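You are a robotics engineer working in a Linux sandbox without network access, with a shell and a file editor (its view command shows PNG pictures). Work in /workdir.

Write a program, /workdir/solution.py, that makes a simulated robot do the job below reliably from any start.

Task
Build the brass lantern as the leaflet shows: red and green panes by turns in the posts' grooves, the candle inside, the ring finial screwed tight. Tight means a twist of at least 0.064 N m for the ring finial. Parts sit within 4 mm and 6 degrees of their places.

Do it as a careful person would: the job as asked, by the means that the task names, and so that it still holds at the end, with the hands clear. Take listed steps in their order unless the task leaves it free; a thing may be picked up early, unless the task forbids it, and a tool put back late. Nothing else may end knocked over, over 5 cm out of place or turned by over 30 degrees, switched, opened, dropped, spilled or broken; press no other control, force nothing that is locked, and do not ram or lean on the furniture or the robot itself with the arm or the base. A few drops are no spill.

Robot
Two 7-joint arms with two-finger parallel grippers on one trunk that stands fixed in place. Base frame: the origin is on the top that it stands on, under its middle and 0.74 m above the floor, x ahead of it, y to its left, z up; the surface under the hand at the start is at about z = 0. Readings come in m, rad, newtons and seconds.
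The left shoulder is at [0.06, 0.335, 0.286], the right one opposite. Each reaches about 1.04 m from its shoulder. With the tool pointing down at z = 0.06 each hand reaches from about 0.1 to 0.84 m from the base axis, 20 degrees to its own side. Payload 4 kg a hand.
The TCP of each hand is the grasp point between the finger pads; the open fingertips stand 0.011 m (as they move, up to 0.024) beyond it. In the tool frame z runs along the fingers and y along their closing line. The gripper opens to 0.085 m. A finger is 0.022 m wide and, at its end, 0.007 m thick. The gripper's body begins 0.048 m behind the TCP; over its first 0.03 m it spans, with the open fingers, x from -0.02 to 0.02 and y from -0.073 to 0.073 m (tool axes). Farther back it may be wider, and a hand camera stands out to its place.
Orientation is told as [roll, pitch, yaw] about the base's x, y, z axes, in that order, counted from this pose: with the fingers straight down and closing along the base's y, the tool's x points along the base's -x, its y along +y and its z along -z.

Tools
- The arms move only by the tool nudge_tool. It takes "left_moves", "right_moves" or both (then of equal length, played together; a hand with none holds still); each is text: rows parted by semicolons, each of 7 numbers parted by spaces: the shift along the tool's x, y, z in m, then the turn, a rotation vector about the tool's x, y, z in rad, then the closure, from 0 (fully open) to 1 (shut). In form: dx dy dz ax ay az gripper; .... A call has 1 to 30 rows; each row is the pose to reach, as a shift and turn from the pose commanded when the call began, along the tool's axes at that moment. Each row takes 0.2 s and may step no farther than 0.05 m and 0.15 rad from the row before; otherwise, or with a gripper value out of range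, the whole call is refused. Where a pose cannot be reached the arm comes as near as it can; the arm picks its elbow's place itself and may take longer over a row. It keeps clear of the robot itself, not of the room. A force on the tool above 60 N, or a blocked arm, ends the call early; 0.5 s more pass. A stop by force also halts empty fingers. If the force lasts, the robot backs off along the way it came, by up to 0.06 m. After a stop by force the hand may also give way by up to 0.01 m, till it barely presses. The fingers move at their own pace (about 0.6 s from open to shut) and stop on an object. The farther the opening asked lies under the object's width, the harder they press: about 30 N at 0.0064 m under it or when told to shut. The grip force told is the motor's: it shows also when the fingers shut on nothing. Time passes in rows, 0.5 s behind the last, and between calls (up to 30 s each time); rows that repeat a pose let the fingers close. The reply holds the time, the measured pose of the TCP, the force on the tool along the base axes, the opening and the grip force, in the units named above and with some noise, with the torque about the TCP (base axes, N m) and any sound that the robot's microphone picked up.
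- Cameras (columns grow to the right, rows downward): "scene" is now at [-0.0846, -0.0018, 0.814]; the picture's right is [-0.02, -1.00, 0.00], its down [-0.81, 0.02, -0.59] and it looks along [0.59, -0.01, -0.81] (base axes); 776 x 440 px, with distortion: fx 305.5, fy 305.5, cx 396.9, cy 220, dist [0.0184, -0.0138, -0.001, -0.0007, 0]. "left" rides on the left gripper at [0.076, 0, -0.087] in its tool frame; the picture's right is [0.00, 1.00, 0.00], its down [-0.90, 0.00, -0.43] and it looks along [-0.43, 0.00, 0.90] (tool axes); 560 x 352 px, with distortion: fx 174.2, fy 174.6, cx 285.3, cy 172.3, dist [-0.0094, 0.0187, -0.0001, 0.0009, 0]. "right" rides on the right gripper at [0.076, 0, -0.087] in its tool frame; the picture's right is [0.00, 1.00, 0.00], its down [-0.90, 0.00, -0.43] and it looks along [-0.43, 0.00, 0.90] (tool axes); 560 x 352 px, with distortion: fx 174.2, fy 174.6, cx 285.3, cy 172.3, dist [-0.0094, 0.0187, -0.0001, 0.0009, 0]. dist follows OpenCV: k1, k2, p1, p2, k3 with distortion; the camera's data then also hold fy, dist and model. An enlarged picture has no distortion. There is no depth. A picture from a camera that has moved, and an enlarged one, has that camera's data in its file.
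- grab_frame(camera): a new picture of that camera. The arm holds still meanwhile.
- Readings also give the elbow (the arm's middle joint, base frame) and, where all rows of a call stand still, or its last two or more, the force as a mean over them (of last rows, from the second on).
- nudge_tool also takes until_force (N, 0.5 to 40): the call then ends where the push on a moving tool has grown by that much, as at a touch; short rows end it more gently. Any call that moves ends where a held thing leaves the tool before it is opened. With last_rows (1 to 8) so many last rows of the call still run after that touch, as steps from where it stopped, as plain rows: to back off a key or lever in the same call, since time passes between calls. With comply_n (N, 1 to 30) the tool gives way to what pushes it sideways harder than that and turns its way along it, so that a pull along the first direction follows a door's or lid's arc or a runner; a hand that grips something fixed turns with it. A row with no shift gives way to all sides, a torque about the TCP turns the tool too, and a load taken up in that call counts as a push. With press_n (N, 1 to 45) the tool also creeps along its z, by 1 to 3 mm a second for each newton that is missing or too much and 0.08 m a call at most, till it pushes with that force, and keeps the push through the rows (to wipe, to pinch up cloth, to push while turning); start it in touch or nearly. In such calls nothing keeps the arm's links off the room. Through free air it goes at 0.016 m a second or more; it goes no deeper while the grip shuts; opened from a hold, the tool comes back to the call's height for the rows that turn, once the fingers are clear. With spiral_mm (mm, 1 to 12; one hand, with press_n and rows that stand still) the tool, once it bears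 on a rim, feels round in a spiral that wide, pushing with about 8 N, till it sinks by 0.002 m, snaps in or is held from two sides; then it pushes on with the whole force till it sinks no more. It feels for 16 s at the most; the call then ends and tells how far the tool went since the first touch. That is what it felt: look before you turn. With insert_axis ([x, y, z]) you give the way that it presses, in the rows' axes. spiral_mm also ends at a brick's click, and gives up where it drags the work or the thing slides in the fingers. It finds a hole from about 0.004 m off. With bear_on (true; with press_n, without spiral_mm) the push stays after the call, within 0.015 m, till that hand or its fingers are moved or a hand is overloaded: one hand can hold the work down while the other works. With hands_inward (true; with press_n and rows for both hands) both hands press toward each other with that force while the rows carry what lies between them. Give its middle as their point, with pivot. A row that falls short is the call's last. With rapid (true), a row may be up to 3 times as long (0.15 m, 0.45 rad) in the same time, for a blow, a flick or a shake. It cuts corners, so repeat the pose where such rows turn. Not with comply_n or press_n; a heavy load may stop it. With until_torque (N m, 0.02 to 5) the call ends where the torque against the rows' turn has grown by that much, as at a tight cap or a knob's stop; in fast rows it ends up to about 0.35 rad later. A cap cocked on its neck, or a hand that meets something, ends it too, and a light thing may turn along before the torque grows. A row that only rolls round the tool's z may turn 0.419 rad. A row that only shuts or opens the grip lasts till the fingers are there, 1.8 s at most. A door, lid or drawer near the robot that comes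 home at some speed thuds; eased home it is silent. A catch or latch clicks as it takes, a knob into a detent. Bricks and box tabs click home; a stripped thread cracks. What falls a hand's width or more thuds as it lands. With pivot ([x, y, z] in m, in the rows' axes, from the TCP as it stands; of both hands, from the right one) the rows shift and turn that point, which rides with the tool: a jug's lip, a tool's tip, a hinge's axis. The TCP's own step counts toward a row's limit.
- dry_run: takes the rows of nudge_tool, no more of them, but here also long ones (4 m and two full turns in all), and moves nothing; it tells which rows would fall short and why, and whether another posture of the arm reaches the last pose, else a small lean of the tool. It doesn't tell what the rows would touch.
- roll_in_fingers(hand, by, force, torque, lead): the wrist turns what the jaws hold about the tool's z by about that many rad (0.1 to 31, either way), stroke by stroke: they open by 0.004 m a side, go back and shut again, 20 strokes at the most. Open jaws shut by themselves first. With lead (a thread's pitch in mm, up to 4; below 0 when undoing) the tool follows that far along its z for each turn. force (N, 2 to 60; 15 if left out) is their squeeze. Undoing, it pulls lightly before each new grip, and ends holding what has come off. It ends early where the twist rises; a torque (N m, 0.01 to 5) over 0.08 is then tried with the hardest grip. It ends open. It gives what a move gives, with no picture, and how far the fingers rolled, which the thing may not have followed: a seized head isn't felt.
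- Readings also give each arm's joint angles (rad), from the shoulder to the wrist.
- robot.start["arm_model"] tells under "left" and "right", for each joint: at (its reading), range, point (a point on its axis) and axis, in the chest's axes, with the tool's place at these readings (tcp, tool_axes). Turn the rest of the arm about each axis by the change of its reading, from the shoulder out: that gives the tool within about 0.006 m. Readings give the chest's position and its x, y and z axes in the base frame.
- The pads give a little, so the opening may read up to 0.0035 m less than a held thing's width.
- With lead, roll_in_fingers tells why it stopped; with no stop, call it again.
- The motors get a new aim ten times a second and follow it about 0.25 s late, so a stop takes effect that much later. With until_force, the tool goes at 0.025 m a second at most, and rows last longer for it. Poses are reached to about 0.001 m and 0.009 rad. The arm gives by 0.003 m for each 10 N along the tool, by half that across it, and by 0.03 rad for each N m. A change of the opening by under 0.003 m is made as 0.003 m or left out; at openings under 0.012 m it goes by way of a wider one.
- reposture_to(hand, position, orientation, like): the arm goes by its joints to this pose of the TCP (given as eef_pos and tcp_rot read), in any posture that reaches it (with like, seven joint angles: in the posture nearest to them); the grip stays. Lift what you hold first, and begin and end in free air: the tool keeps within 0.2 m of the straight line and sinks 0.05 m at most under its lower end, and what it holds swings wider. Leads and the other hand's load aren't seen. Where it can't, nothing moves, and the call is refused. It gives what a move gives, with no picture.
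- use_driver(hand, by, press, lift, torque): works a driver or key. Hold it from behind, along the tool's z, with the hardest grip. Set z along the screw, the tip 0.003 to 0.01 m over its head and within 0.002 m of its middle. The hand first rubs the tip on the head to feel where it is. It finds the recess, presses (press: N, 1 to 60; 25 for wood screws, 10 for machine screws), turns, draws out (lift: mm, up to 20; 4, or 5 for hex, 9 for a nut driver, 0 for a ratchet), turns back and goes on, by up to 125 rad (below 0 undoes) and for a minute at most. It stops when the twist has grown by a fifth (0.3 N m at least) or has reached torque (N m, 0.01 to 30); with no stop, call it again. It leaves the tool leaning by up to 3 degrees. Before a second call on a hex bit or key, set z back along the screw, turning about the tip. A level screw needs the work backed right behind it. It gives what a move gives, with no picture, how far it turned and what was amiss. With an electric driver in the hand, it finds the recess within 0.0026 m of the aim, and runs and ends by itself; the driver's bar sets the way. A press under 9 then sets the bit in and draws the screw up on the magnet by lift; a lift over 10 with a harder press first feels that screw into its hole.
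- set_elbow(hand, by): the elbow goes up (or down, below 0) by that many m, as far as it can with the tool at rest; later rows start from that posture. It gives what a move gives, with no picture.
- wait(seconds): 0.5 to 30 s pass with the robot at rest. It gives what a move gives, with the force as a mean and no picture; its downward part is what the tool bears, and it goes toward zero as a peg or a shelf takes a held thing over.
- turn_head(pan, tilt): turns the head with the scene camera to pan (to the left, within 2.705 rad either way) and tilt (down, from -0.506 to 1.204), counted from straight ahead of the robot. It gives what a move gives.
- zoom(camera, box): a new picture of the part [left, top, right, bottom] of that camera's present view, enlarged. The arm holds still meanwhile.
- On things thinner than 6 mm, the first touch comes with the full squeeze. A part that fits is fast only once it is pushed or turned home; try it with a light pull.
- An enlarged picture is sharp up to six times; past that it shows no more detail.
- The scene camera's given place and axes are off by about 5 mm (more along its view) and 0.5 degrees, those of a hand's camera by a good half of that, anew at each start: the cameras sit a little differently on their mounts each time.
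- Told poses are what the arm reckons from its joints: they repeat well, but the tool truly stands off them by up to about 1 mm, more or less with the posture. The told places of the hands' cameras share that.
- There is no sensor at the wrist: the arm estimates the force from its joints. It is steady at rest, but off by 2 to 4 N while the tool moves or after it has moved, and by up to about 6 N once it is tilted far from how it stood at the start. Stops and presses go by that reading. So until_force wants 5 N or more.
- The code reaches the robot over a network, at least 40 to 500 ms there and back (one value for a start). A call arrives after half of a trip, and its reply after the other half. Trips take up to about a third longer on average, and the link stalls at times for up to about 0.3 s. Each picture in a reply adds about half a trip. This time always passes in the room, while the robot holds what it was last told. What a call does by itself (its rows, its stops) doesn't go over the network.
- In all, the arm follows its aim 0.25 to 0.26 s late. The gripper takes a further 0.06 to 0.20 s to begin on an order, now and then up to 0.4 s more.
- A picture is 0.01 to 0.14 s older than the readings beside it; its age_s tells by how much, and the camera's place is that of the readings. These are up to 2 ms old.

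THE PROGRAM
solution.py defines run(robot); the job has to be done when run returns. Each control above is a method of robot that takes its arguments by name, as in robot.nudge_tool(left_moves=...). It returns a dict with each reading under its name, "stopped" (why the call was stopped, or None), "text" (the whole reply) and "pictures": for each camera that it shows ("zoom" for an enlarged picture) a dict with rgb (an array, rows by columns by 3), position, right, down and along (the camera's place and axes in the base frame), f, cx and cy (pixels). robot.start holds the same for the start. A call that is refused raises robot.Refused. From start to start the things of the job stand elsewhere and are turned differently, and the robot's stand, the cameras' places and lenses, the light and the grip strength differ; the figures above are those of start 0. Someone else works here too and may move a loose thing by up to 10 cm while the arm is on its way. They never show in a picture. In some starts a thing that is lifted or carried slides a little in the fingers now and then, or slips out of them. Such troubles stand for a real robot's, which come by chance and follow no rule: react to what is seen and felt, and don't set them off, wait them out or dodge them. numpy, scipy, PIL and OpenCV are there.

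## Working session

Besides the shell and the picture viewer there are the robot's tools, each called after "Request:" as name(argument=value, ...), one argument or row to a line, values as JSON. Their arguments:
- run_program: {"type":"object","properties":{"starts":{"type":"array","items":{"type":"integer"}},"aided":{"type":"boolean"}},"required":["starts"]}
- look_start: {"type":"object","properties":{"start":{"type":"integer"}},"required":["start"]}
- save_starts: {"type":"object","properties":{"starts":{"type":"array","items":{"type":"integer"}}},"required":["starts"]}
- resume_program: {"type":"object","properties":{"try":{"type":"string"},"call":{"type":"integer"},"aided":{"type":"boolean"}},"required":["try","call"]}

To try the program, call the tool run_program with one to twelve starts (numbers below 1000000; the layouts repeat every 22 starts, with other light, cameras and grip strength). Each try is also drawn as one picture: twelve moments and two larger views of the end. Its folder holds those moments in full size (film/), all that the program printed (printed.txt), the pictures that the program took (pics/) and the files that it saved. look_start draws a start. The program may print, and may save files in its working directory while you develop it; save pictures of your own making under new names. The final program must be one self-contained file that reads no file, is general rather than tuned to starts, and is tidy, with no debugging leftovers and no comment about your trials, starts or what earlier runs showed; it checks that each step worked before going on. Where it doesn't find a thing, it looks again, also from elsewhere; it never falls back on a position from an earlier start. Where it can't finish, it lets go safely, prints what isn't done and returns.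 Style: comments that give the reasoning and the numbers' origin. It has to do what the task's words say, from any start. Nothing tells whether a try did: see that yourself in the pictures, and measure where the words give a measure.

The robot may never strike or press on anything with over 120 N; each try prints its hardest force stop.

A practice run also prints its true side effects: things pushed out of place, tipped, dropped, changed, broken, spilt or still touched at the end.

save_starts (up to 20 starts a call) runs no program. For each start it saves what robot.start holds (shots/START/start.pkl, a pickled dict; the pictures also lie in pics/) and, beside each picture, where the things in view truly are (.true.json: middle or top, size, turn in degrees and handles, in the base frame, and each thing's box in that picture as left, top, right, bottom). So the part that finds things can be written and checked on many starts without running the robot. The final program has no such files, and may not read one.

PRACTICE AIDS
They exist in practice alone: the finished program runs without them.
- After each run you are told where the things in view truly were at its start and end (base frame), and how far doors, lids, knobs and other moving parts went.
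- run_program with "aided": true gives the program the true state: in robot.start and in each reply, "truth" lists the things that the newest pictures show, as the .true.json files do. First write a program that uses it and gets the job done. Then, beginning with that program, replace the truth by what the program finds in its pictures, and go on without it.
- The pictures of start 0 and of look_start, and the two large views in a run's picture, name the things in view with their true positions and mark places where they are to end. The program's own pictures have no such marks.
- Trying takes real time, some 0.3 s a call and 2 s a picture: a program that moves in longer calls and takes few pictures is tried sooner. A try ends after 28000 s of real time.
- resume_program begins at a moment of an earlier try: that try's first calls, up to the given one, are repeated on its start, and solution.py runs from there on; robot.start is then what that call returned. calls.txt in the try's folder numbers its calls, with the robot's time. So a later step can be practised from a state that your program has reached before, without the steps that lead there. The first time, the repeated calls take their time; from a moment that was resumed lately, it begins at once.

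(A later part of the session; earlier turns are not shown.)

```bash
cd /workdir; ls runs; cat runs/*/printed.txt | tail -12
```

```text
002_start1
003_start0
004_start0
005_start0
006_start0
008_start0
009_start3
010_start7
011_start1
011_start10
011_start11
011_start16
011_start17
011_start18
011_start2
011_start3
011_start5
011_start6
011_start8
011_start9
[ 7.7  9.7 17.  20.  27.9 29.9] 2255.4467713832855
[ 4.   5.7 15.9 17.6 27.  29.5] 2255.7558336257935
[ 5.4  6.6 12.9 14.1 20.6 22.5] 2254.9294497966766
[ 5.   6.  11.6 12.7 20.5 22.3] 2358.4495022296906
[ 9.  10.9 32.7 35.5 44.5 46.5] 2254.7557847499847
[ 5.3  6.7 13.4 14.6 20.4 22.5] 2359.4570746421814
[ 4.8  7.2 16.3 19.2 27.8 29.9] 2307.5175292491913
[ 8.4  9.7 15.5 16.8 24.1 25.9] 2306.958223581314
[ 5.   6.9 14.  15.7 21.8 23.9] 2308.1295318603516
[ 3.4  4.7  9.6 10.7 15.7 17.6] 2359.978448867798
[ 7.4  8.8 13.8 15.  20.3 22.1] 2354.928993701935
[ 7.2  8.7 13.  14.3 19.8 21.5] 2306.618189573288
```

```bash
cd /workdir; ls; ls dev runs; wc -l dev/*.py; cat dev/core.py
```

```text
dev
pics
runs
shots
solution.py
start0
view
dev:
cal0.py
cal7.pkl
core.py
hand.py
lib0.py
m_base.py
m_base2.py
m_parts.py
mont.py
ms.py
vis0.py

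runs:
002_start1
003_start0
004_start0
005_start0
006_start0
008_start0
009_start3
010_start7
011_start1
011_start10
011_start11
011_start16
011_start17
011_start18
011_start2
011_start3
011_start5
011_start6
011_start8
011_start9
   38 dev/cal0.py
  172 dev/core.py
   66 dev/hand.py
   48 dev/lib0.py
   36 dev/m_base.py
   36 dev/m_base2.py
   42 dev/m_parts.py
    8 dev/mont.py
    9 dev/ms.py
   26 dev/vis0.py
  481 total
import numpy as np, cv2, pickle
from scipy.spatial import ConvexHull
from scipy.spatial.transform import Rotation
np.set_printoptions(precision=4,suppress=True,linewidth=200)
MM=1e-3
def pose(p=(0,0,0),w=(0,0,0)):
    T=np.eye(4); T[:3,:3]=cv2.Rodrigues(np.array(w,float))[0]; T[:3,3]=p; return T
def turn(a): return pose(w=(0,0,a))
inv=np.linalg.inv
def apply(T,P): return np.asarray(P,float)@T[:3,:3].T+T[:3,3]
def unit(v): return v/np.maximum(np.linalg.norm(v,axis=-1,keepdims=True),1e-12)
def rotvec(T): return Rotation.from_matrix(T[:3,:3]).as_rotvec()
def yaw_of(T): return np.arctan2(T[1,0],T[0,0])
def tilt_of(T): return np.arccos(np.clip(T[2,2],-1,1))
def ngon(r,z,n=6):
    a=np.arange(n)*2*np.pi/n
    return np.stack([r*np.cos(a),r*np.sin(a),np.full(n,z)],1)
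def hexagon(apothem,z): return ngon(apothem/np.cos(np.pi/6),z)
def rect(a,b,z,x=0): return np.array([[x+a,b,z],[x-a,b,z],[x-a,-b,z],[x+a,-b,z]],float)
class Shape:
    def __init__(s,step=2.0):
        s.step=step; s.P=np.zeros((0,3)); s.D=np.zeros((0,3)); s.rho=np.zeros(0); s.solids=[]; s.counts=[]; s.fixed=None
    def add(s,P,D,rho):
        s.P=np.vstack([s.P,P*MM]); s.D=np.vstack([s.D,unit(D)]); s.rho=np.r_[s.rho,np.broadcast_to(rho,len(P))*MM]
    def num(s,length):
        n=max(1,int(round(length/s.step))) if s.fixed is None else s.fixed[len(s.counts)]
        s.counts.append(n); return n
    def lines(s,A,B):
        for a,b in zip(np.array(A,float),np.array(B,float)):
            n=s.num(np.linalg.norm(b-a)); t=(np.arange(n)[:,None]+0.5)/n
            s.add(a+t*(b-a),np.tile(b-a,(n,1)),0)
    def loops(s,*L):
        for p in L: s.lines(p,np.roll(p,-1,0))
    def circle(s,r,z):
        P=ngon(r,z,s.num(2*np.pi*r)); s.add(P,np.cross([0,0,1],P),0)
    def barrel(s,r,z0,z1):
        n=s.num(z1-z0); z=z0+(np.arange(n)+0.5)/n*(z1-z0)
        for side in(-r,r): s.add(np.outer(z,[0,0,1]),np.tile([0,0,1.],(n,1)),side)
    def solid(s,rings,hole=None):
        def planes(r): return np.unique(ConvexHull(np.vstack(r)*MM).equations.round(7),axis=0)
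        s.solids.append((planes(rings),None if hole is None else planes(hole)))
    def outline(s,eye):
        v=eye-s.P; side=np.cross(s.D,v); d=np.linalg.norm(side,axis=1,keepdims=True)+1e-9; side=side/d
        k=np.clip(s.rho[:,None]/d,-0.99,0.99)
        return s.P+s.rho[:,None]*(side*np.sqrt(1-k*k)+np.cross(side,s.D)*k)
    def hides(s,P,eye):
        v=eye-P; L=np.linalg.norm(v,axis=1); v=v/L[:,None]
        def span(E,grow):
            num=grow-(P@E[:,:3].T+E[:,3]); den=v@E[:,:3].T
            den=np.where(np.abs(den)<1e-9,1e-9,den); t=num/den
            return np.where(den<0,t,0).max(1).clip(0),np.minimum(np.where(den>0,t,9).min(1),L)
        out=np.zeros(len(P),bool)
        for E,H in s.solids:
            a,b=span(E,-1e-4); hit=b>a
            if H is not None and hit.any():
                c,d=span(H,1e-4); hit&=(c>a)|(d<b)
            out|=hit
        return out
class View:
    def __init__(s,pic,fix=np.eye(4)):
        s.rgb=pic['rgb']; s.f=pic['f']; s.c=np.array([pic['cx'],pic['cy']])
        s.told=pose(pic['position']); s.told[:3,:3]=Rotation.from_matrix(np.array([pic['right'],pic['down'],pic['along']]).T).as_matrix()
        s.T=s.told@fix; s.blockers=[]; s.cache={}
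        s.size=np.array(s.rgb.shape[1::-1])
    def pixels(s,Pc): return s.c+s.f*Pc[...,:2]/np.maximum(Pc[...,2:],1e-3)
    def project(s,P): return s.pixels(apply(inv(s.T),P))
    def gradient(s,blur):
        if blur not in s.cache:
            im=s.rgb.astype(np.float32); level=cv2.GaussianBlur(im.mean(2),(0,0),3*blur)[...,None]+40
            im=cv2.GaussianBlur(im,(0,0),blur)
            mean=im.mean(2,keepdims=True); im=mean+CHROMA*(im-mean)
            s.cache[blur]=[cv2.Sobel(im,-1,a,1-a,scale=blur/8)/level for a in(1,0)]
        return s.cache[blur]
    def strength(s,uv,n,blur):
        u,v=uv[...,0].astype(np.float32),uv[...,1].astype(np.float32)
        gx,gy=(cv2.remap(g,u,v,cv2.INTER_LINEAR) for g in s.gradient(blur))
        nx,ny=n[...,0,None],n[...,1,None]
        across=((gx*nx+gy*ny)**2).sum(-1); along=((gy*nx-gx*ny)**2).sum(-1)
        return np.sqrt(np.maximum(across-2*along,0))
CHROMA=2.0; G0=0.08
def seen_edges(view,shape,T):
    """T: camera<-part"""
    eye=inv(T)[:3,3]; P=shape.outline(eye); Pc=apply(T,P); uv=view.pixels(Pc)
    ok=(Pc[:,2]>0.02)&(uv>3).all(1)&(uv<view.size-4).all(1)
    d=view.pixels(Pc+1e-4*shape.D@T[:3,:3].T)-uv
    ok&=np.linalg.norm(d,axis=1)>0.25e-4*view.f/np.maximum(Pc[:,2],1e-3)
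    ok[ok]=~shape.hides(P[ok],eye)
    for other,To in view.blockers:
        B=inv(To)@view.T
        ok[ok]=~other.hides(apply(B,Pc[ok]),B[:3,3])
    d=unit(d[ok]); return np.flatnonzero(ok),uv[ok],np.stack([-d[:,1],d[:,0]],1),Pc[ok,2]
def fit(views,model,sigma,widths,x=None,info=False):
    """model(x,view)->(shape,T camera<-part)"""
    sigma=np.array(sigma,float); x=np.zeros(len(sigma)) if x is None else np.array(x,float)
    for width in widths:
        J,S,G,W=[],[],[],[]
        for v in views:
            shape,T=model(x,v); idx,uv,n,depth=seen_edges(v,shape,T)
            if not len(idx): continue
            cols=[]
            for k in range(len(x)):
                y=x.copy(); y[k]+=1e-3*sigma[k]; sh,Tk=model(y,v)
                cols.append(((v.pixels(apply(Tk,sh.outline(inv(Tk)[:3,3])[idx]))-uv)*n).sum(1)*1e3)
            w=max(width*MM*v.f/np.median(depth),0.9)
            s=np.linspace(-3*w,3*w,25); blur=max(1,2**round(np.log2(w/4)))
            g=v.strength(uv[:,None]+s[:,None]*n[:,None],n[:,None],blur)
            peak=(g[:,1:-1]>g[:,:-2])&(g[:,1:-1]>=g[:,2:])
            off=0.5*(g[:,:-2]-g[:,2:])/np.minimum(g[:,:-2]-2*g[:,1:-1]+g[:,2:],-1e-9)
            g=g[:,1:-1]
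            S.append((s[1:-1]+off.clip(-.5,.5)*(s[1]-s[0]))/w); G.append(peak*g*g/(g*g+G0**2)); J.append(np.stack(cols,1)/w)
        if not J: return x,0.0
        J,S,G=np.vstack(J),np.vstack(S),np.vstack(G); d=np.zeros(len(x))
        for _ in range(8):
            w=G*np.exp(-0.5*(S-(J@d)[:,None])**2); tot=w.sum(1); w=w/(tot+0.15)[:,None]
            H=J.T@(J*w.sum(1)[:,None])+np.eye(len(x))
            d=np.linalg.solve(H,J.T@(w*S).sum(1)-x/sigma)
        x=x+d*sigma
    score=np.minimum(tot,1).mean()
    if info: return x,score,np.sqrt(np.diag(inv(H)))*sigma,len(tot)
    return x,score
def overlay(view,items,k=1):
    im=cv2.resize(view.rgb,None,fx=k,fy=k,interpolation=cv2.INTER_CUBIC)
    for shape,T in items:
        idx,uv,n,_=seen_edges(view,shape,T)
        for p in (uv+0.5)*k-0.5: cv2.circle(im,tuple(np.round(p*16).astype(int)),8,(0,60,255),-1,cv2.LINE_AA,4)
    return im
def save(ims,cols=1,f='/workdir/view/a.png'):
    ims=list(ims)
    h=max(i.shape[0] for i in ims); w=max(i.shape[1] for i in ims)
    ims=[cv2.copyMakeBorder(i,0,h-i.shape[0],0,w-i.shape[1],0) for i in ims]
    while len(ims)%cols: ims.append(np.zeros_like(ims[0]))
    cv2.imwrite(f,np.vstack([np.hstack(ims[i:i+cols]) for i in range(0,len(ims),cols)])[...,::-1])
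def ray(v,u,w): return unit(v.T[:3,:3]@np.r_[(np.array([u,w])-v.c)/v.f,1])
def onz(v,u,w,z):
    d=ray(v,u,w); return v.T[:3,3]+d*(z-v.T[2,3])/d[2]
def tri(obs):
    A=np.zeros((3,3)); b=np.zeros(3)
    for c,u,v in obs:
        d=ray(c,u,v); M=np.eye(3)-np.outer(d,d); A+=M; b+=M@c.T[:3,3]
    return np.linalg.solve(A,b)
class Param:
    """shape builder with named dimensions, for measuring"""
    def __init__(s,build,dims,free):
        s.build=build; s.dims=dict(dims); s.free=free; s.memo={}; sh=Shape(1.5); build(sh,**dims); s.counts=sh.counts
    def __call__(s,x):
        key=tuple(x)
        if key not in s.memo:
            if len(s.memo)>100: s.memo.clear()
            sh=Shape(); sh.fixed=s.counts; s.build(sh,**s.val(x)); s.memo[key]=sh
        return s.memo[key]
    def val(s,x):
        d=dict(s.dims)
        for k,v in zip(s.free,x): d[k]+=v
        return d

def scan(views,Ts,kind,rs,zs,n=120,half=0.3):
    """edge evidence over (radius or apothem, z)"""
    Rr,Z=np.meshgrid(rs*MM,zs*MM); out=np.zeros(Rr.shape)
    if kind=='circle':
        a=np.arange(n)*2*np.pi/n; U=np.stack([np.cos(a),np.sin(a),0*a],1); D=np.cross([0,0,1],U)
    else:
        a=np.repeat(np.arange(6)*np.pi/3+np.pi/6,n//6); N=np.stack([np.cos(a),np.sin(a),0*a],1); D=np.cross([0,0,1],N); U=N+D*np.tile(np.linspace(-half,half,n//6),6)[:,None]
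    for v,T in zip(views,Ts):
        P=Rr.reshape(-1,1,1)*U+Z.reshape(-1,1,1)*np.array([0,0,1.]); Pc=apply(T,P); uv=v.pixels(Pc); d=unit(v.pixels(Pc+1e-4*D@T[:3,:3].T)-uv)
        g=v.strength(uv,np.stack([-d[...,1],d[...,0]],-1),0.7); out+=(g*g/(g*g+G0**2)).mean(1).reshape(out.shape)
    out/=len(views)
    from scipy.ndimage import maximum_filter
    pk=np.argwhere((out==maximum_filter(out,9))&(out>0.3*out.max()))
    pk=sorted(pk,key=lambda p:-out[tuple(p)])[:12]
    print(kind,[(round(float(rs[j]),1),round(float(zs[i]),1),round(float(out[i,j]),2)) for i,j in pk])
    im=cv2.applyColorMap((255*out/out.max()).astype(np.uint8)[::-1],cv2.COLORMAP_TURBO)[...,::-1]
    return cv2.resize(np.ascontiguousarray(im),None,fx=3,fy=3)
```

```bash
cd /workdir; cat dev/hand.py; cat dev/cal0.py; cat dev/m_parts.py; cat dev/ms.py; tail -40 solution.py
```

```text
DOWN=np.diag([-1.,1.,-1.,1.]); UP=np.array([0,0,1.])
def wrap(a,period=2*np.pi): return (a+period/2)%period-period/2
def tool(p,yaw,lean=(0,0,0)): return pose(p,lean)@turn(yaw)@DOWN
def split(T):
    z=-T[:3,2]; axis=np.cross(UP,z); lean=unit(axis)*np.arctan2(np.linalg.norm(axis),z[2])
    return T[:3,3].copy(),yaw_of(pose(w=-lean)@T@DOWN),lean
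def shifted(T,d): return pose(d)@T
VERB=True; SH={}
class Hand:
    def __init__(s,robot,name):
        s.robot,s.name=robot,name; s.side=1 if name=='left' else -1
        s.shoulder=np.array([0.06,0.335*s.side,0.286]); s.fix=np.eye(4); s.mounts=[]
        s.read(robot.start); s.opening=min(s.width,0.085) if s.r[name+'_grip_force']<5 else 0
        pics=robot.start.get('pictures') or {}
        s.lens=pics[name] if name in pics else robot.grab_frame(camera=name)['pictures'][name]
        s.mounts.append(inv(s.T)@View(s.lens).told)
    def read(s,r):
        n=s.name; s.r=r; s.T=pose(r[n+'_eef_pos'],Rotation.from_euler('xyz',r[n+'_tcp_rot']).as_rotvec())@DOWN
        s.width=r[n+'_grip_width']; s.force=np.array(r[n+'_ft_force'])
    @property
    def mount(s):
        M=np.mean(s.mounts,0); M[:3,:3]=Rotation.from_matrix(M[:3,:3]).as_matrix(); return M
    def winding(s,p,yaw):
        d=p-s.shoulder; bearing=np.arctan2(d[1],d[0]); u=wrap(s.side*(yaw-bearing)-2.87)
        return u,bearing+s.side*(u+2.87)
    def rows(s,poses,step,start=None):
        out=[]; p,yaw,lean=split(s.T if start is None else start); yaw=s.winding(p,yaw)[1]
        for T in poses:
            q,y,l=split(T); y=s.winding(q,y)[1]
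            n=int(np.ceil(max(np.linalg.norm(q-p)/step,(abs(y-yaw)+np.linalg.norm(l-lean))/0.145,1e-6)))
            out+=[tool(p+(q-p)*t,yaw+(y-yaw)*t,lean+(l-lean)*t) for t in np.arange(1,n+1)/n]
            p,yaw,lean=q,y,l
        return out
    def text(s,steps,openings):
        return ';'.join(' '.join('%.5f'%v for v in (*D[:3,3],*rotvec(D),1-w/0.085)) for D,w in zip(steps,openings))
    def send(s,steps,openings=None,**kw):
        openings=[s.opening]*len(steps) if openings is None else openings
        r=s.robot.nudge_tool(**{s.name+'_moves':s.text(steps,openings)},**kw)
        s.read(r); s.opening=openings[-1]
        s.short=[r[k] for k in r if 'out of reach' in k]
        if VERB: print(' ',s.name[0],r['clock'],s.T[:3,3],'F',s.force,'w',s.width,(r['stopped'] or '')[:100],s.short or '')
        return r
    def go(s,*poses,opening=None,step=0.045,**kw):
        if opening is not None: s.opening=opening
        rows=s.rows(poses,step); base=s.T
        while rows:
            part,rows=rows[:30],rows[30:]
            r=s.send([inv(base)@T for T in part],**kw); base=part[-1]
            if r['stopped'] or s.short: return False
        return True
    def shift(s,d,step=0.02,**kw):
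        d=s.T[:3,:3].T@d; n=max(1,int(np.ceil(np.linalg.norm(d)/step)))
        return not s.send([pose(d*k/n) for k in range(1,n+1)],**kw)['stopped']
    def grip(s,opening):
        s.send([np.eye(4)],[opening]); return s.width
    def look(s,points,margin=0.01,tag=None):
        c=s.lens; P=apply(inv(s.T@s.mount@s.fix),np.atleast_2d(points)); size=np.array(c['rgb'].shape[1::-1],float)
        uv=[c['cx'],c['cy']]+c['f']*P[:,:2]/P[:,2:]; m=c['f']*margin/P[:,2].min()
        lo,hi=uv.min(0)-m,uv.max(0)+m; half=size*np.clip(((hi-lo)/size).max(),1/6,0.98)/2
        mid=np.clip((lo+hi)/2,half,size-half)
        r=s.robot.zoom(camera=s.name,box=[int(round(b)) for b in (*(mid-half),*(mid+half))]); s.truth=r.get('truth')
        pic=r['pictures']['zoom']; v=View(pic,s.fix)
        s.mounts.append(inv(s.T)@v.told); v.tool=v.told@inv(s.mount)
        SH[f'{len(SH)}_{tag}']=dict(pic,hand=s.name,tool=s.T,fix=s.fix,width=s.width,truth=s.truth)
        return v
def dump(): pickle.dump(SH,open('shots.pkl','wb'))
exec(open('/workdir/dev/core.py').read())
from scipy.optimize import least_squares
def base(s,a0,h0,a1,h,wo,wi,R,so,si,ro,ri,rh):
    H=26
    s.loops(hexagon(a0,h0),hexagon(a1,h)); s.solid([hexagon(a0,2),hexagon(a0,h0),hexagon(a1,h)])
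    s.solid([hexagon(wo,h),hexagon(wo,H-0.2)],[hexagon(wi,0),hexagon(wi,40)])
    for k in range(6):
        T=turn(k*np.pi/3); M=turn(k*np.pi/3+np.pi/6)
        s.loops(apply(T,rect(si,si,H,R)))
        o=apply(T,rect(so,so,H,R)); s.lines(o[[1,3]],o[[2,0]])
        s.solid([apply(T,rect(so,so,z,R)) for z in (h,H)],[apply(T,rect(si,si,z,R)) for z in (0,40)])
        for a in(wo,wi): s.lines(apply(M,[[a,-20,H]]),apply(M,[[a,20,H]]))
    s.circle(ro,rh); s.circle(ri,rh)
    s.solid([ngon(ro,z,16) for z in (h,rh)],[ngon(ri+0.3,z,16) for z in (0,40)])
bd={'a0': 71.2, 'h0': 7.0, 'a1': 67.1, 'h': 12.0, 'wo': 58, 'wi': 49.4, 'R': 62, 'so': 8.25, 'si': 5.5, 'ro': 18.95, 'ri': 16.55, 'rh': 20.}
PB=Param(base,bd,list(bd)); BASE=PB(np.zeros(len(bd))); rng=np.random.default_rng(0)
def calib(V,T0,sf=.01,ss=1e-7):
    for v in V:
        if hasattr(v,'Tc'): continue
        T=inv(v.told)@T0
        c=[fit([v],lambda y,v:(BASE,T@pose(y[:3],y[3:])),[.003,.003,.003,.006,.006,.02],[1,.7,.5,.4,.3],x=np.r_[rng.normal(0,.0025,3),0,0,0]) for i in range(14)]
        y,v.s=max(c,key=lambda r:r[1]); v.Tc=T@pose(y[:3],y[3:])
    def TT(x,v):
        return np.diag([1+x[12],1+x[12],1,1])@inv(v.told@pose(x[6:9],x[9:12]))@T0@pose(x[:3],x[3:6])@np.diag([1+x[13]]*3+[1])
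    sig=np.array([.004,.004,.00002,.002,.002,.02]+[.003]*3+[.006]*3+[sf,ss])
    pts=hexagon(.055,.02)
    r=least_squares(lambda z:np.r_[np.concatenate([(v.pixels(apply(TT(z*sig,v),pts))-v.pixels(apply(v.Tc,pts))).ravel()/0.5 for v in V]),z],np.zeros(14),loss='soft_l1')
    x=r.x*sig
    x,sc=fit(V,lambda x,v:(BASE,TT(x,v)),sig,[.4,.3,.3],x)
    print([round(float(v.s),2) for v in V],'rms px',round(np.sqrt(np.mean(r.fun[:-14]**2))*.5,2),round(sc,3),(x*1000).round(1))
    return x
if __name__=='__main__':
    S=pickle.load(open('/workdir/runs/010_start7/shots.pkl','rb')); out={}
    for hand in('left','right'):
        V=[View(p) for k,p in S.items() if p['hand']==hand and 'cal' in k]
        T0=pose([0.48,0.001,0],[0,0,np.radians(-142)])
        calib(V,T0,.01,.01); out[hand]=calib(V,T0,1e-7); x=out[hand]; Ts={id(v):inv(v.told@pose(x[6:9],x[9:12]))@T0@pose(x[:3],x[3:6]) for v in V}; d,s=fit(V,lambda d,v:(PB(d),Ts[id(v)]),[1]*len(bd),[.4,.3,.25,.25]); print(s,{k:round(float(v),2) for k,v in PB.val(d).items()})
    pickle.dump(out,open('/workdir/dev/cal7.pkl','wb'))
exec(open('/workdir/dev/core.py').read())
S=pickle.load(open('/workdir/runs/010_start7/shots.pkl','rb')); cal=pickle.load(open('/workdir/dev/cal7.pkl','rb'))
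def views(tag): return [View(p,pose(cal[p['hand']][6:9],cal[p['hand']][9:12])) for k,p in S.items() if k.endswith(tag)]
rng=np.random.default_rng(0)
def measure(V,build,dims,T0,sig,fixed=(),spread=.002,yaws=0):
    free=[k for k in dims if k not in fixed]; P=Param(build,dims,free); d=np.zeros(len(free)); sh=P(d)
    c=[fit(V,lambda y,v:(sh,inv(v.T)@T0@pose(y[:3],y[3:])),sig,[2,1.4,1,.7,.5,.4],x=np.r_[rng.normal(0,spread,2),0,0,0,rng.normal(0,yaws)]) for i in range(10)]
    y,s=max(c,key=lambda r:r[1]); print('start',s,y)
    x,s=fit(V,lambda x,v:(P(x[6:]),inv(v.T)@T0@pose(x[:3],x[3:6])),list(sig)+[.7]*len(free),[.6,.5,.4,.3,.3,.25,.25],x=np.r_[y,d])
    T=T0@pose(x[:3],x[3:6]); print(round(s,2),T[:3,3],np.degrees(yaw_of(T)).round(1),np.degrees(tilt_of(T)).round(1),{k:round(float(v),2) for k,v in P.val(x[6:]).items()})
    return P(x[6:]),T
def crown(s,a,h,co,ci,H,hole,lz,cb,cz):
    s.loops(hexagon(a,0),hexagon(a,h),hexagon(co,H),hexagon(ci,H),hexagon(hole,lz),hexagon(co,h)); 
    s.solid([hexagon(a,0),hexagon(a,h)],[hexagon(hole,-5),hexagon(hole,40)]); s.solid([hexagon(co,h),hexagon(co,H)],[hexagon(ci-1,-5),hexagon(ci-1,40)])
def roof(s,pa,pz,ea,e0,e1,ta,tz,ka,kz):
    R=[hexagon(ea,e0),hexagon(ea,e1),hexagon(ta,tz)]; K=[hexagon(ka,tz),hexagon(ka,kz)]
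    s.loops(*R,K[1]); s.lines(R[1],R[2]); s.lines(*K); s.solid(R); s.solid(K)
def cup(s,ro,ri,H):
    s.circle(ro,H); s.circle(ri,H); s.circle(ro,1); s.barrel(ro,1,H); s.solid([ngon(ro,0,16),ngon(ro,H,16)])
def candle(s,ro,H):
    s.circle(ro,H); s.circle(ro,0); s.barrel(ro,0,H); s.solid([ngon(ro,0,16),ngon(ro,H,16)])
def finial(s,nr,nz,br,b0,b1,tz,rz,rr,rt):
    s.circle(nr,0); s.barrel(nr,0,nz); s.circle(br,b0); s.circle(br,b1); s.barrel(br,b0,b1)
    s.solid([ngon(nr,0,16),ngon(nr,nz,16)]); s.solid([ngon(nr,nz,16),ngon(br,b0,16),ngon(br,b1,16),ngon(6,tz,16)])
    U=ngon(1,0,40)[:,[0,2,1]]
    for side in(-rt,rt): s.add(U*rr+[0,0,rz],np.cross([0,1,0],U),side)
out=[]
V=views('crown'); sh,T=measure(V,crown,dict(a=65.5,h=14,co=41,ci=39,H=27,hole=30,lz=14,cb=0,cz=0),pose([.603,.32,.008],[0,0,np.radians(-97)]),[.003,.003,.0003,.003,.003,.02],('cb','cz'))
out+=[overlay(V[1],[(sh,inv(V[1].T)@T)])]
out+=[scan(V,[inv(v.T)@T for v in V],'hex',np.arange(26,70,.25),np.arange(-1,30,.25))]
V=views('roof'); X=tri([(V[1],276,135)]+[(v,*v.project(np.array([onz(V[1],276,135,.093)]))[0]) for v in V]); print(X)
sh,T=measure(V,roof,dict(pa=37,pz=14,ea=41,e0=17,e1=29,ta=16,tz=62,ka=11.5,kz=78),pose([X[0],X[1],.008]),[.003,.003,.0003,.003,.003,.3],('pa','pz'),yaws=.3)
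out+=[overlay(V[2],[(sh,inv(V[2].T)@T)])]
out+=[scan(V,[inv(v.T)@T for v in V],'hex',np.arange(5,46,.5),np.arange(-1,90,.5))[:400]]
V=views('cup'); sh,T=measure(V,cup,dict(ro=15,ri=12,H=28),pose([.506,-.424,0]),[.003,.003,.0003,.003,.003,.001])
out+=[overlay(V[1],[(sh,inv(V[1].T)@T)])]
V=views('candle'); sh,T=measure(V,candle,dict(ro=10.5,H=55),pose([.652,-.289,0]),[.003,.003,.0003,.003,.003,.001])
out+=[overlay(V[1],[(sh,inv(V[1].T)@T)])]
V=views('fin'); a=onz(V[1],356,155,.023); b=onz(V[1],133,185,.02); z=unit(b-a); xx=unit(np.cross(UP:=[0,0,1],z)); T0=pose(a); T0[:3,:3]=np.array([xx,np.cross(z,xx),z]).T
sh,T=measure(V,finial,dict(nr=9,nz=11,br=14,b0=14.5,b1=27,tz=32,rz=43,rr=11,rt=1.8),T0,[.003,.003,.003,.1,.1,.3],('tz','nz'),yaws=.1)
out+=[overlay(v,[(sh,inv(v.T)@T)]) for v in V]
save(out,3)
import sys,pickle,cv2,numpy as np
S=pickle.load(open(sys.argv[1],'rb')); cols=int(sys.argv[2]); keys=sys.argv[3:] or list(S)
ims=[]
for k in keys:
    i=S[k]['rgb'][...,::-1].copy(); cv2.putText(i,str(k),(3,14),0,0.5,(255,255,0),1); ims.append(i)
h=max(i.shape[0] for i in ims); w=max(i.shape[1] for i in ims)
ims=[cv2.copyMakeBorder(i,0,h-i.shape[0],0,w-i.shape[1],0) for i in ims]
while len(ims)%cols: ims.append(np.zeros_like(ims[0]))
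cv2.imwrite('/workdir/view/a.png',np.vstack([np.hstack(ims[i:i+cols]) for i in range(0,len(ims),cols)]))
        r=s.robot.nudge_tool(**{s.name+'_moves':s.text(steps,openings)},**kw)
        s.read(r); s.opening=openings[-1]
        s.short=[r[k] for k in r if 'out of reach' in k]
        if VERB: print(' ',s.name[0],r['clock'],s.T[:3,3],'F',s.force,'w',s.width,(r['stopped'] or '')[:100],s.short or '')
        return r
    def go(s,*poses,opening=None,step=0.045,**kw):
        if opening is not None: s.opening=opening
        rows=s.rows(poses,step); base=s.T
        while rows:
            part,rows=rows[:30],rows[30:]
            r=s.send([inv(base)@T for T in part],**kw); base=part[-1]
            if r['stopped'] or s.short: return False
        return True
    def shift(s,d,step=0.02,**kw):
        d=s.T[:3,:3].T@d; n=max(1,int(np.ceil(np.linalg.norm(d)/step)))
        return not s.send([pose(d*k/n) for k in range(1,n+1)],**kw)['stopped']
    def grip(s,opening):
        s.send([np.eye(4)],[opening]); return s.width
    def look(s,points,margin=0.01,tag=None):
        c=s.lens; P=apply(inv(s.T@s.mount@s.fix),np.atleast_2d(points)); size=np.array(c['rgb'].shape[1::-1],float)
        uv=[c['cx'],c['cy']]+c['f']*P[:,:2]/P[:,2:]; m=c['f']*margin/P[:,2].min()
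        lo,hi=uv.min(0)-m,uv.max(0)+m; half=size*np.clip(((hi-lo)/size).max(),1/6,0.98)/2
        mid=np.clip((lo+hi)/2,half,size-half)
        r=s.robot.zoom(camera=s.name,box=[int(round(b)) for b in (*(mid-half),*(mid+half))]); s.truth=r.get('truth')
        pic=r['pictures']['zoom']; v=View(pic,s.fix)
        s.mounts.append(inv(s.T)@v.told); v.tool=v.told@inv(s.mount)
        SH[f'{len(SH)}_{tag}']=dict(pic,hand=s.name,tool=s.T,fix=s.fix,width=s.width,truth=s.truth)
        return v
def dump(): pickle.dump(SH,open('shots.pkl','wb'))
import time
VERB=False
def run(robot):
    t0=time.time(); tl=[]
    L=Hand(robot,'left'); R=Hand(robot,'right')
    def reg(y): return [[x,y+d,0.02] for x in(0.36,0.74) for d in(-0.2,0.2)]
    L.go(tool([0.565,0.28,0.33],0.1)); tl.append(time.time()-t0); L.look(reg(0.28),0,'left'); tl.append(time.time()-t0)
    R.go(tool([0.565,-0.03,0.33],-0.0)); tl.append(time.time()-t0); R.look(reg(-0.03),0,'mid'); tl.append(time.time()-t0)
    R.go(tool([0.565,-0.33,0.33],-0.1)); tl.append(time.time()-t0); R.look(reg(-0.33),0,'right'); tl.append(time.time()-t0)
    print(np.round(tl,1),t0%10000)
    dump()
```

```bash
cd /workdir; python3 - <<'E'
import pickle,cv2,numpy as np
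ims=[]
for s in (1,5,17,18):
    S=pickle.load(open(f'runs/011_start{s}/shots.pkl','rb'))
    ims.append(np.hstack([S[k]['rgb'] for k in S]))
    print({k:(S[k]['rgb'].shape,round(S[k]['f'])) for k in S})
cv2.imwrite('view/a.png',np.vstack(ims)[...,::-1])
E
```

```text
{'0_left': ((350, 560, 3), 296), '1_mid': ((350, 560, 3), 332), '2_right': ((350, 560, 3), 299)}
{'0_left': ((350, 560, 3), 300), '1_mid': ((350, 560, 3), 330), '2_right': ((350, 560, 3), 300)}
{'0_left': ((350, 560, 3), 297), '1_mid': ((350, 560, 3), 333), '2_right': ((350, 560, 3), 300)}
{'0_left': ((350, 560, 3), 297), '1_mid': ((350, 560, 3), 334), '2_right': ((350, 560, 3), 299)}
```

View /workdir/view/a.png

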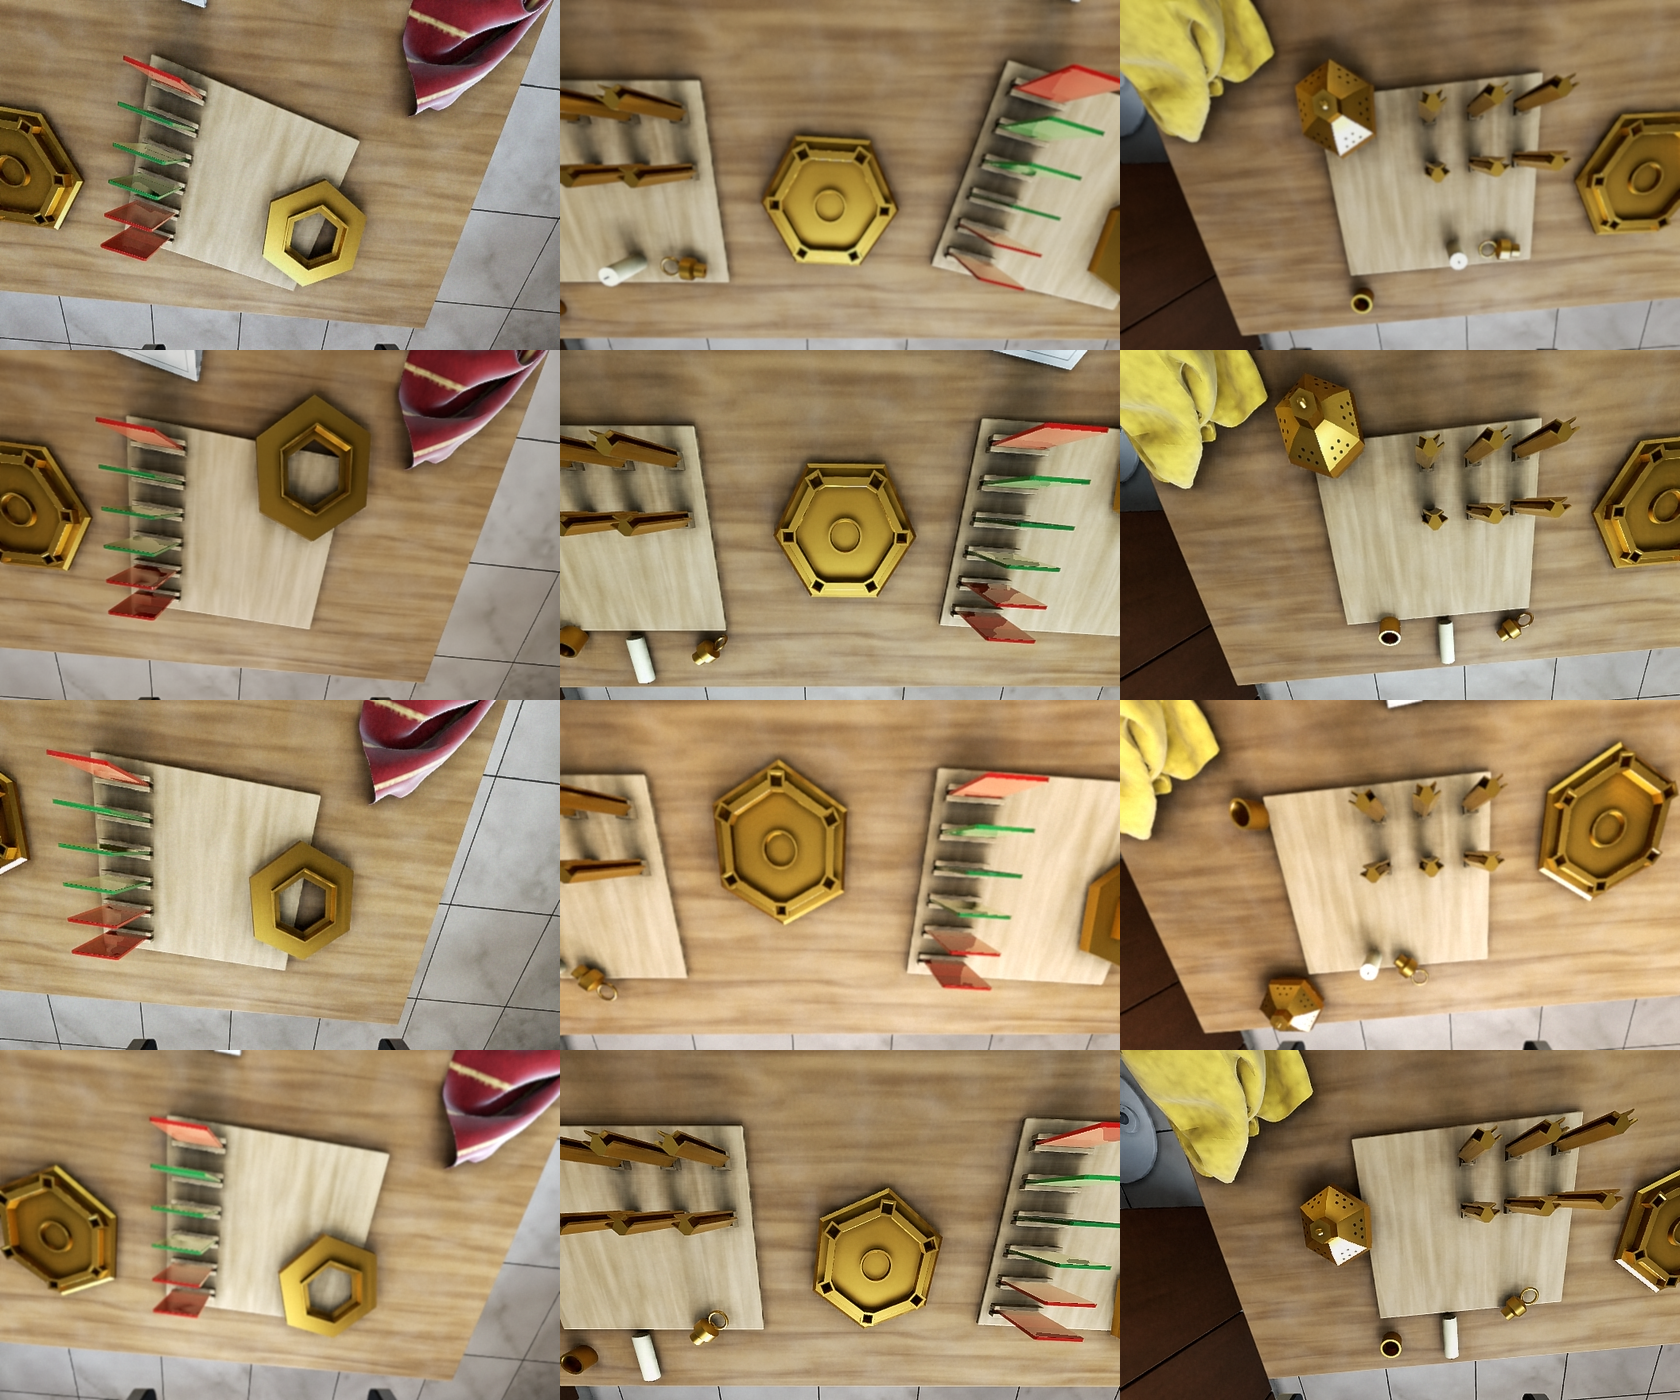

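View /workdir/start0/pics/000_scene.png

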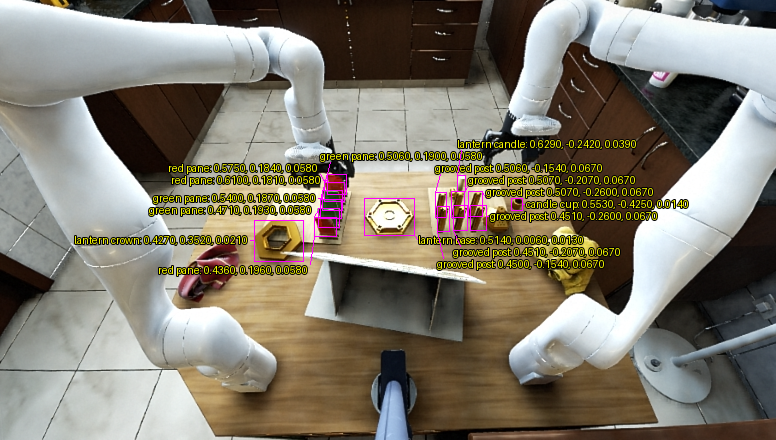

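```bash
cd /workdir; python3 - <<'E'
import pickle,cv2,numpy as np
ims=[]
for s in (2,3,6,8,9,10,11,16,17,18,1,5):
    S=pickle.load(open(f'runs/011_start{s}/shots.pkl','rb'))
    row=[]
    for k in ('0_left','2_right'):
        im=cv2.GaussianBlur(S[k]['rgb'].astype(np.float32),(0,0),1)
        r,g,b=np.moveaxis(im+6,2,0)
        sat=1-b/np.maximum(r,g); rg=np.log(r/g); lum=np.log(g)
        ms,mr,ml=np.median(sat),np.median(rg),np.median(lum)
        print(s,k,round(ms,2),round(mr,2),round(np.exp(ml)),end=' | ')
        y=np.log(np.sqrt(r*g)/b); my=np.median(y)
        out=np.zeros_like(im)+ (np.clip((y-my)/0.8,0,1)*255)[...,None]*[1,1,0]
        out[(rg-mr>0.5)]=(255,0,0); out[(rg-mr<-0.45)]=(0,255,0); out[(y-my<-0.4)&(lum-ml>0.3)]=(255,255,255)
        row.append(cv2.resize(out.astype(np.uint8),None,fx=.75,fy=.75))
    print()
    ims.append(np.hstack(row))
cv2.imwrite('view/a.png',np.vstack([np.hstack(ims[i:i+2]) for i in range(0,12,2)])[...,::-1])
E
```

```text
2 0_left 0.32 0.11 177 | 2 2_right 0.4 0.16 162 | 
3 0_left 0.37 0.15 145 | 3 2_right 0.43 0.16 144 | 
6 0_left 0.37 0.17 137 | 6 2_right 0.39 0.17 134 | 
8 0_left 0.41 0.19 157 | 8 2_right 0.38 0.12 137 | 
9 0_left 0.37 0.18 156 | 9 2_right 0.36 0.15 145 | 
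10 0_left 0.43 0.2 145 | 10 2_right 0.37 0.12 129 | 
11 0_left 0.26 0.12 164 | 11 2_right 0.32 0.12 169 | 
16 0_left 0.27 0.08 173 | 16 2_right 0.37 0.13 140 | 
17 0_left 0.31 0.11 162 | 17 2_right 0.44 0.21 159 | 
18 0_left 0.35 0.15 157 | 18 2_right 0.41 0.18 127 | 
1 0_left 0.32 0.13 142 | 1 2_right 0.41 0.18 125 | 
5 0_left 0.38 0.18 136 | 5 2_right 0.39 0.16 134 | 
```

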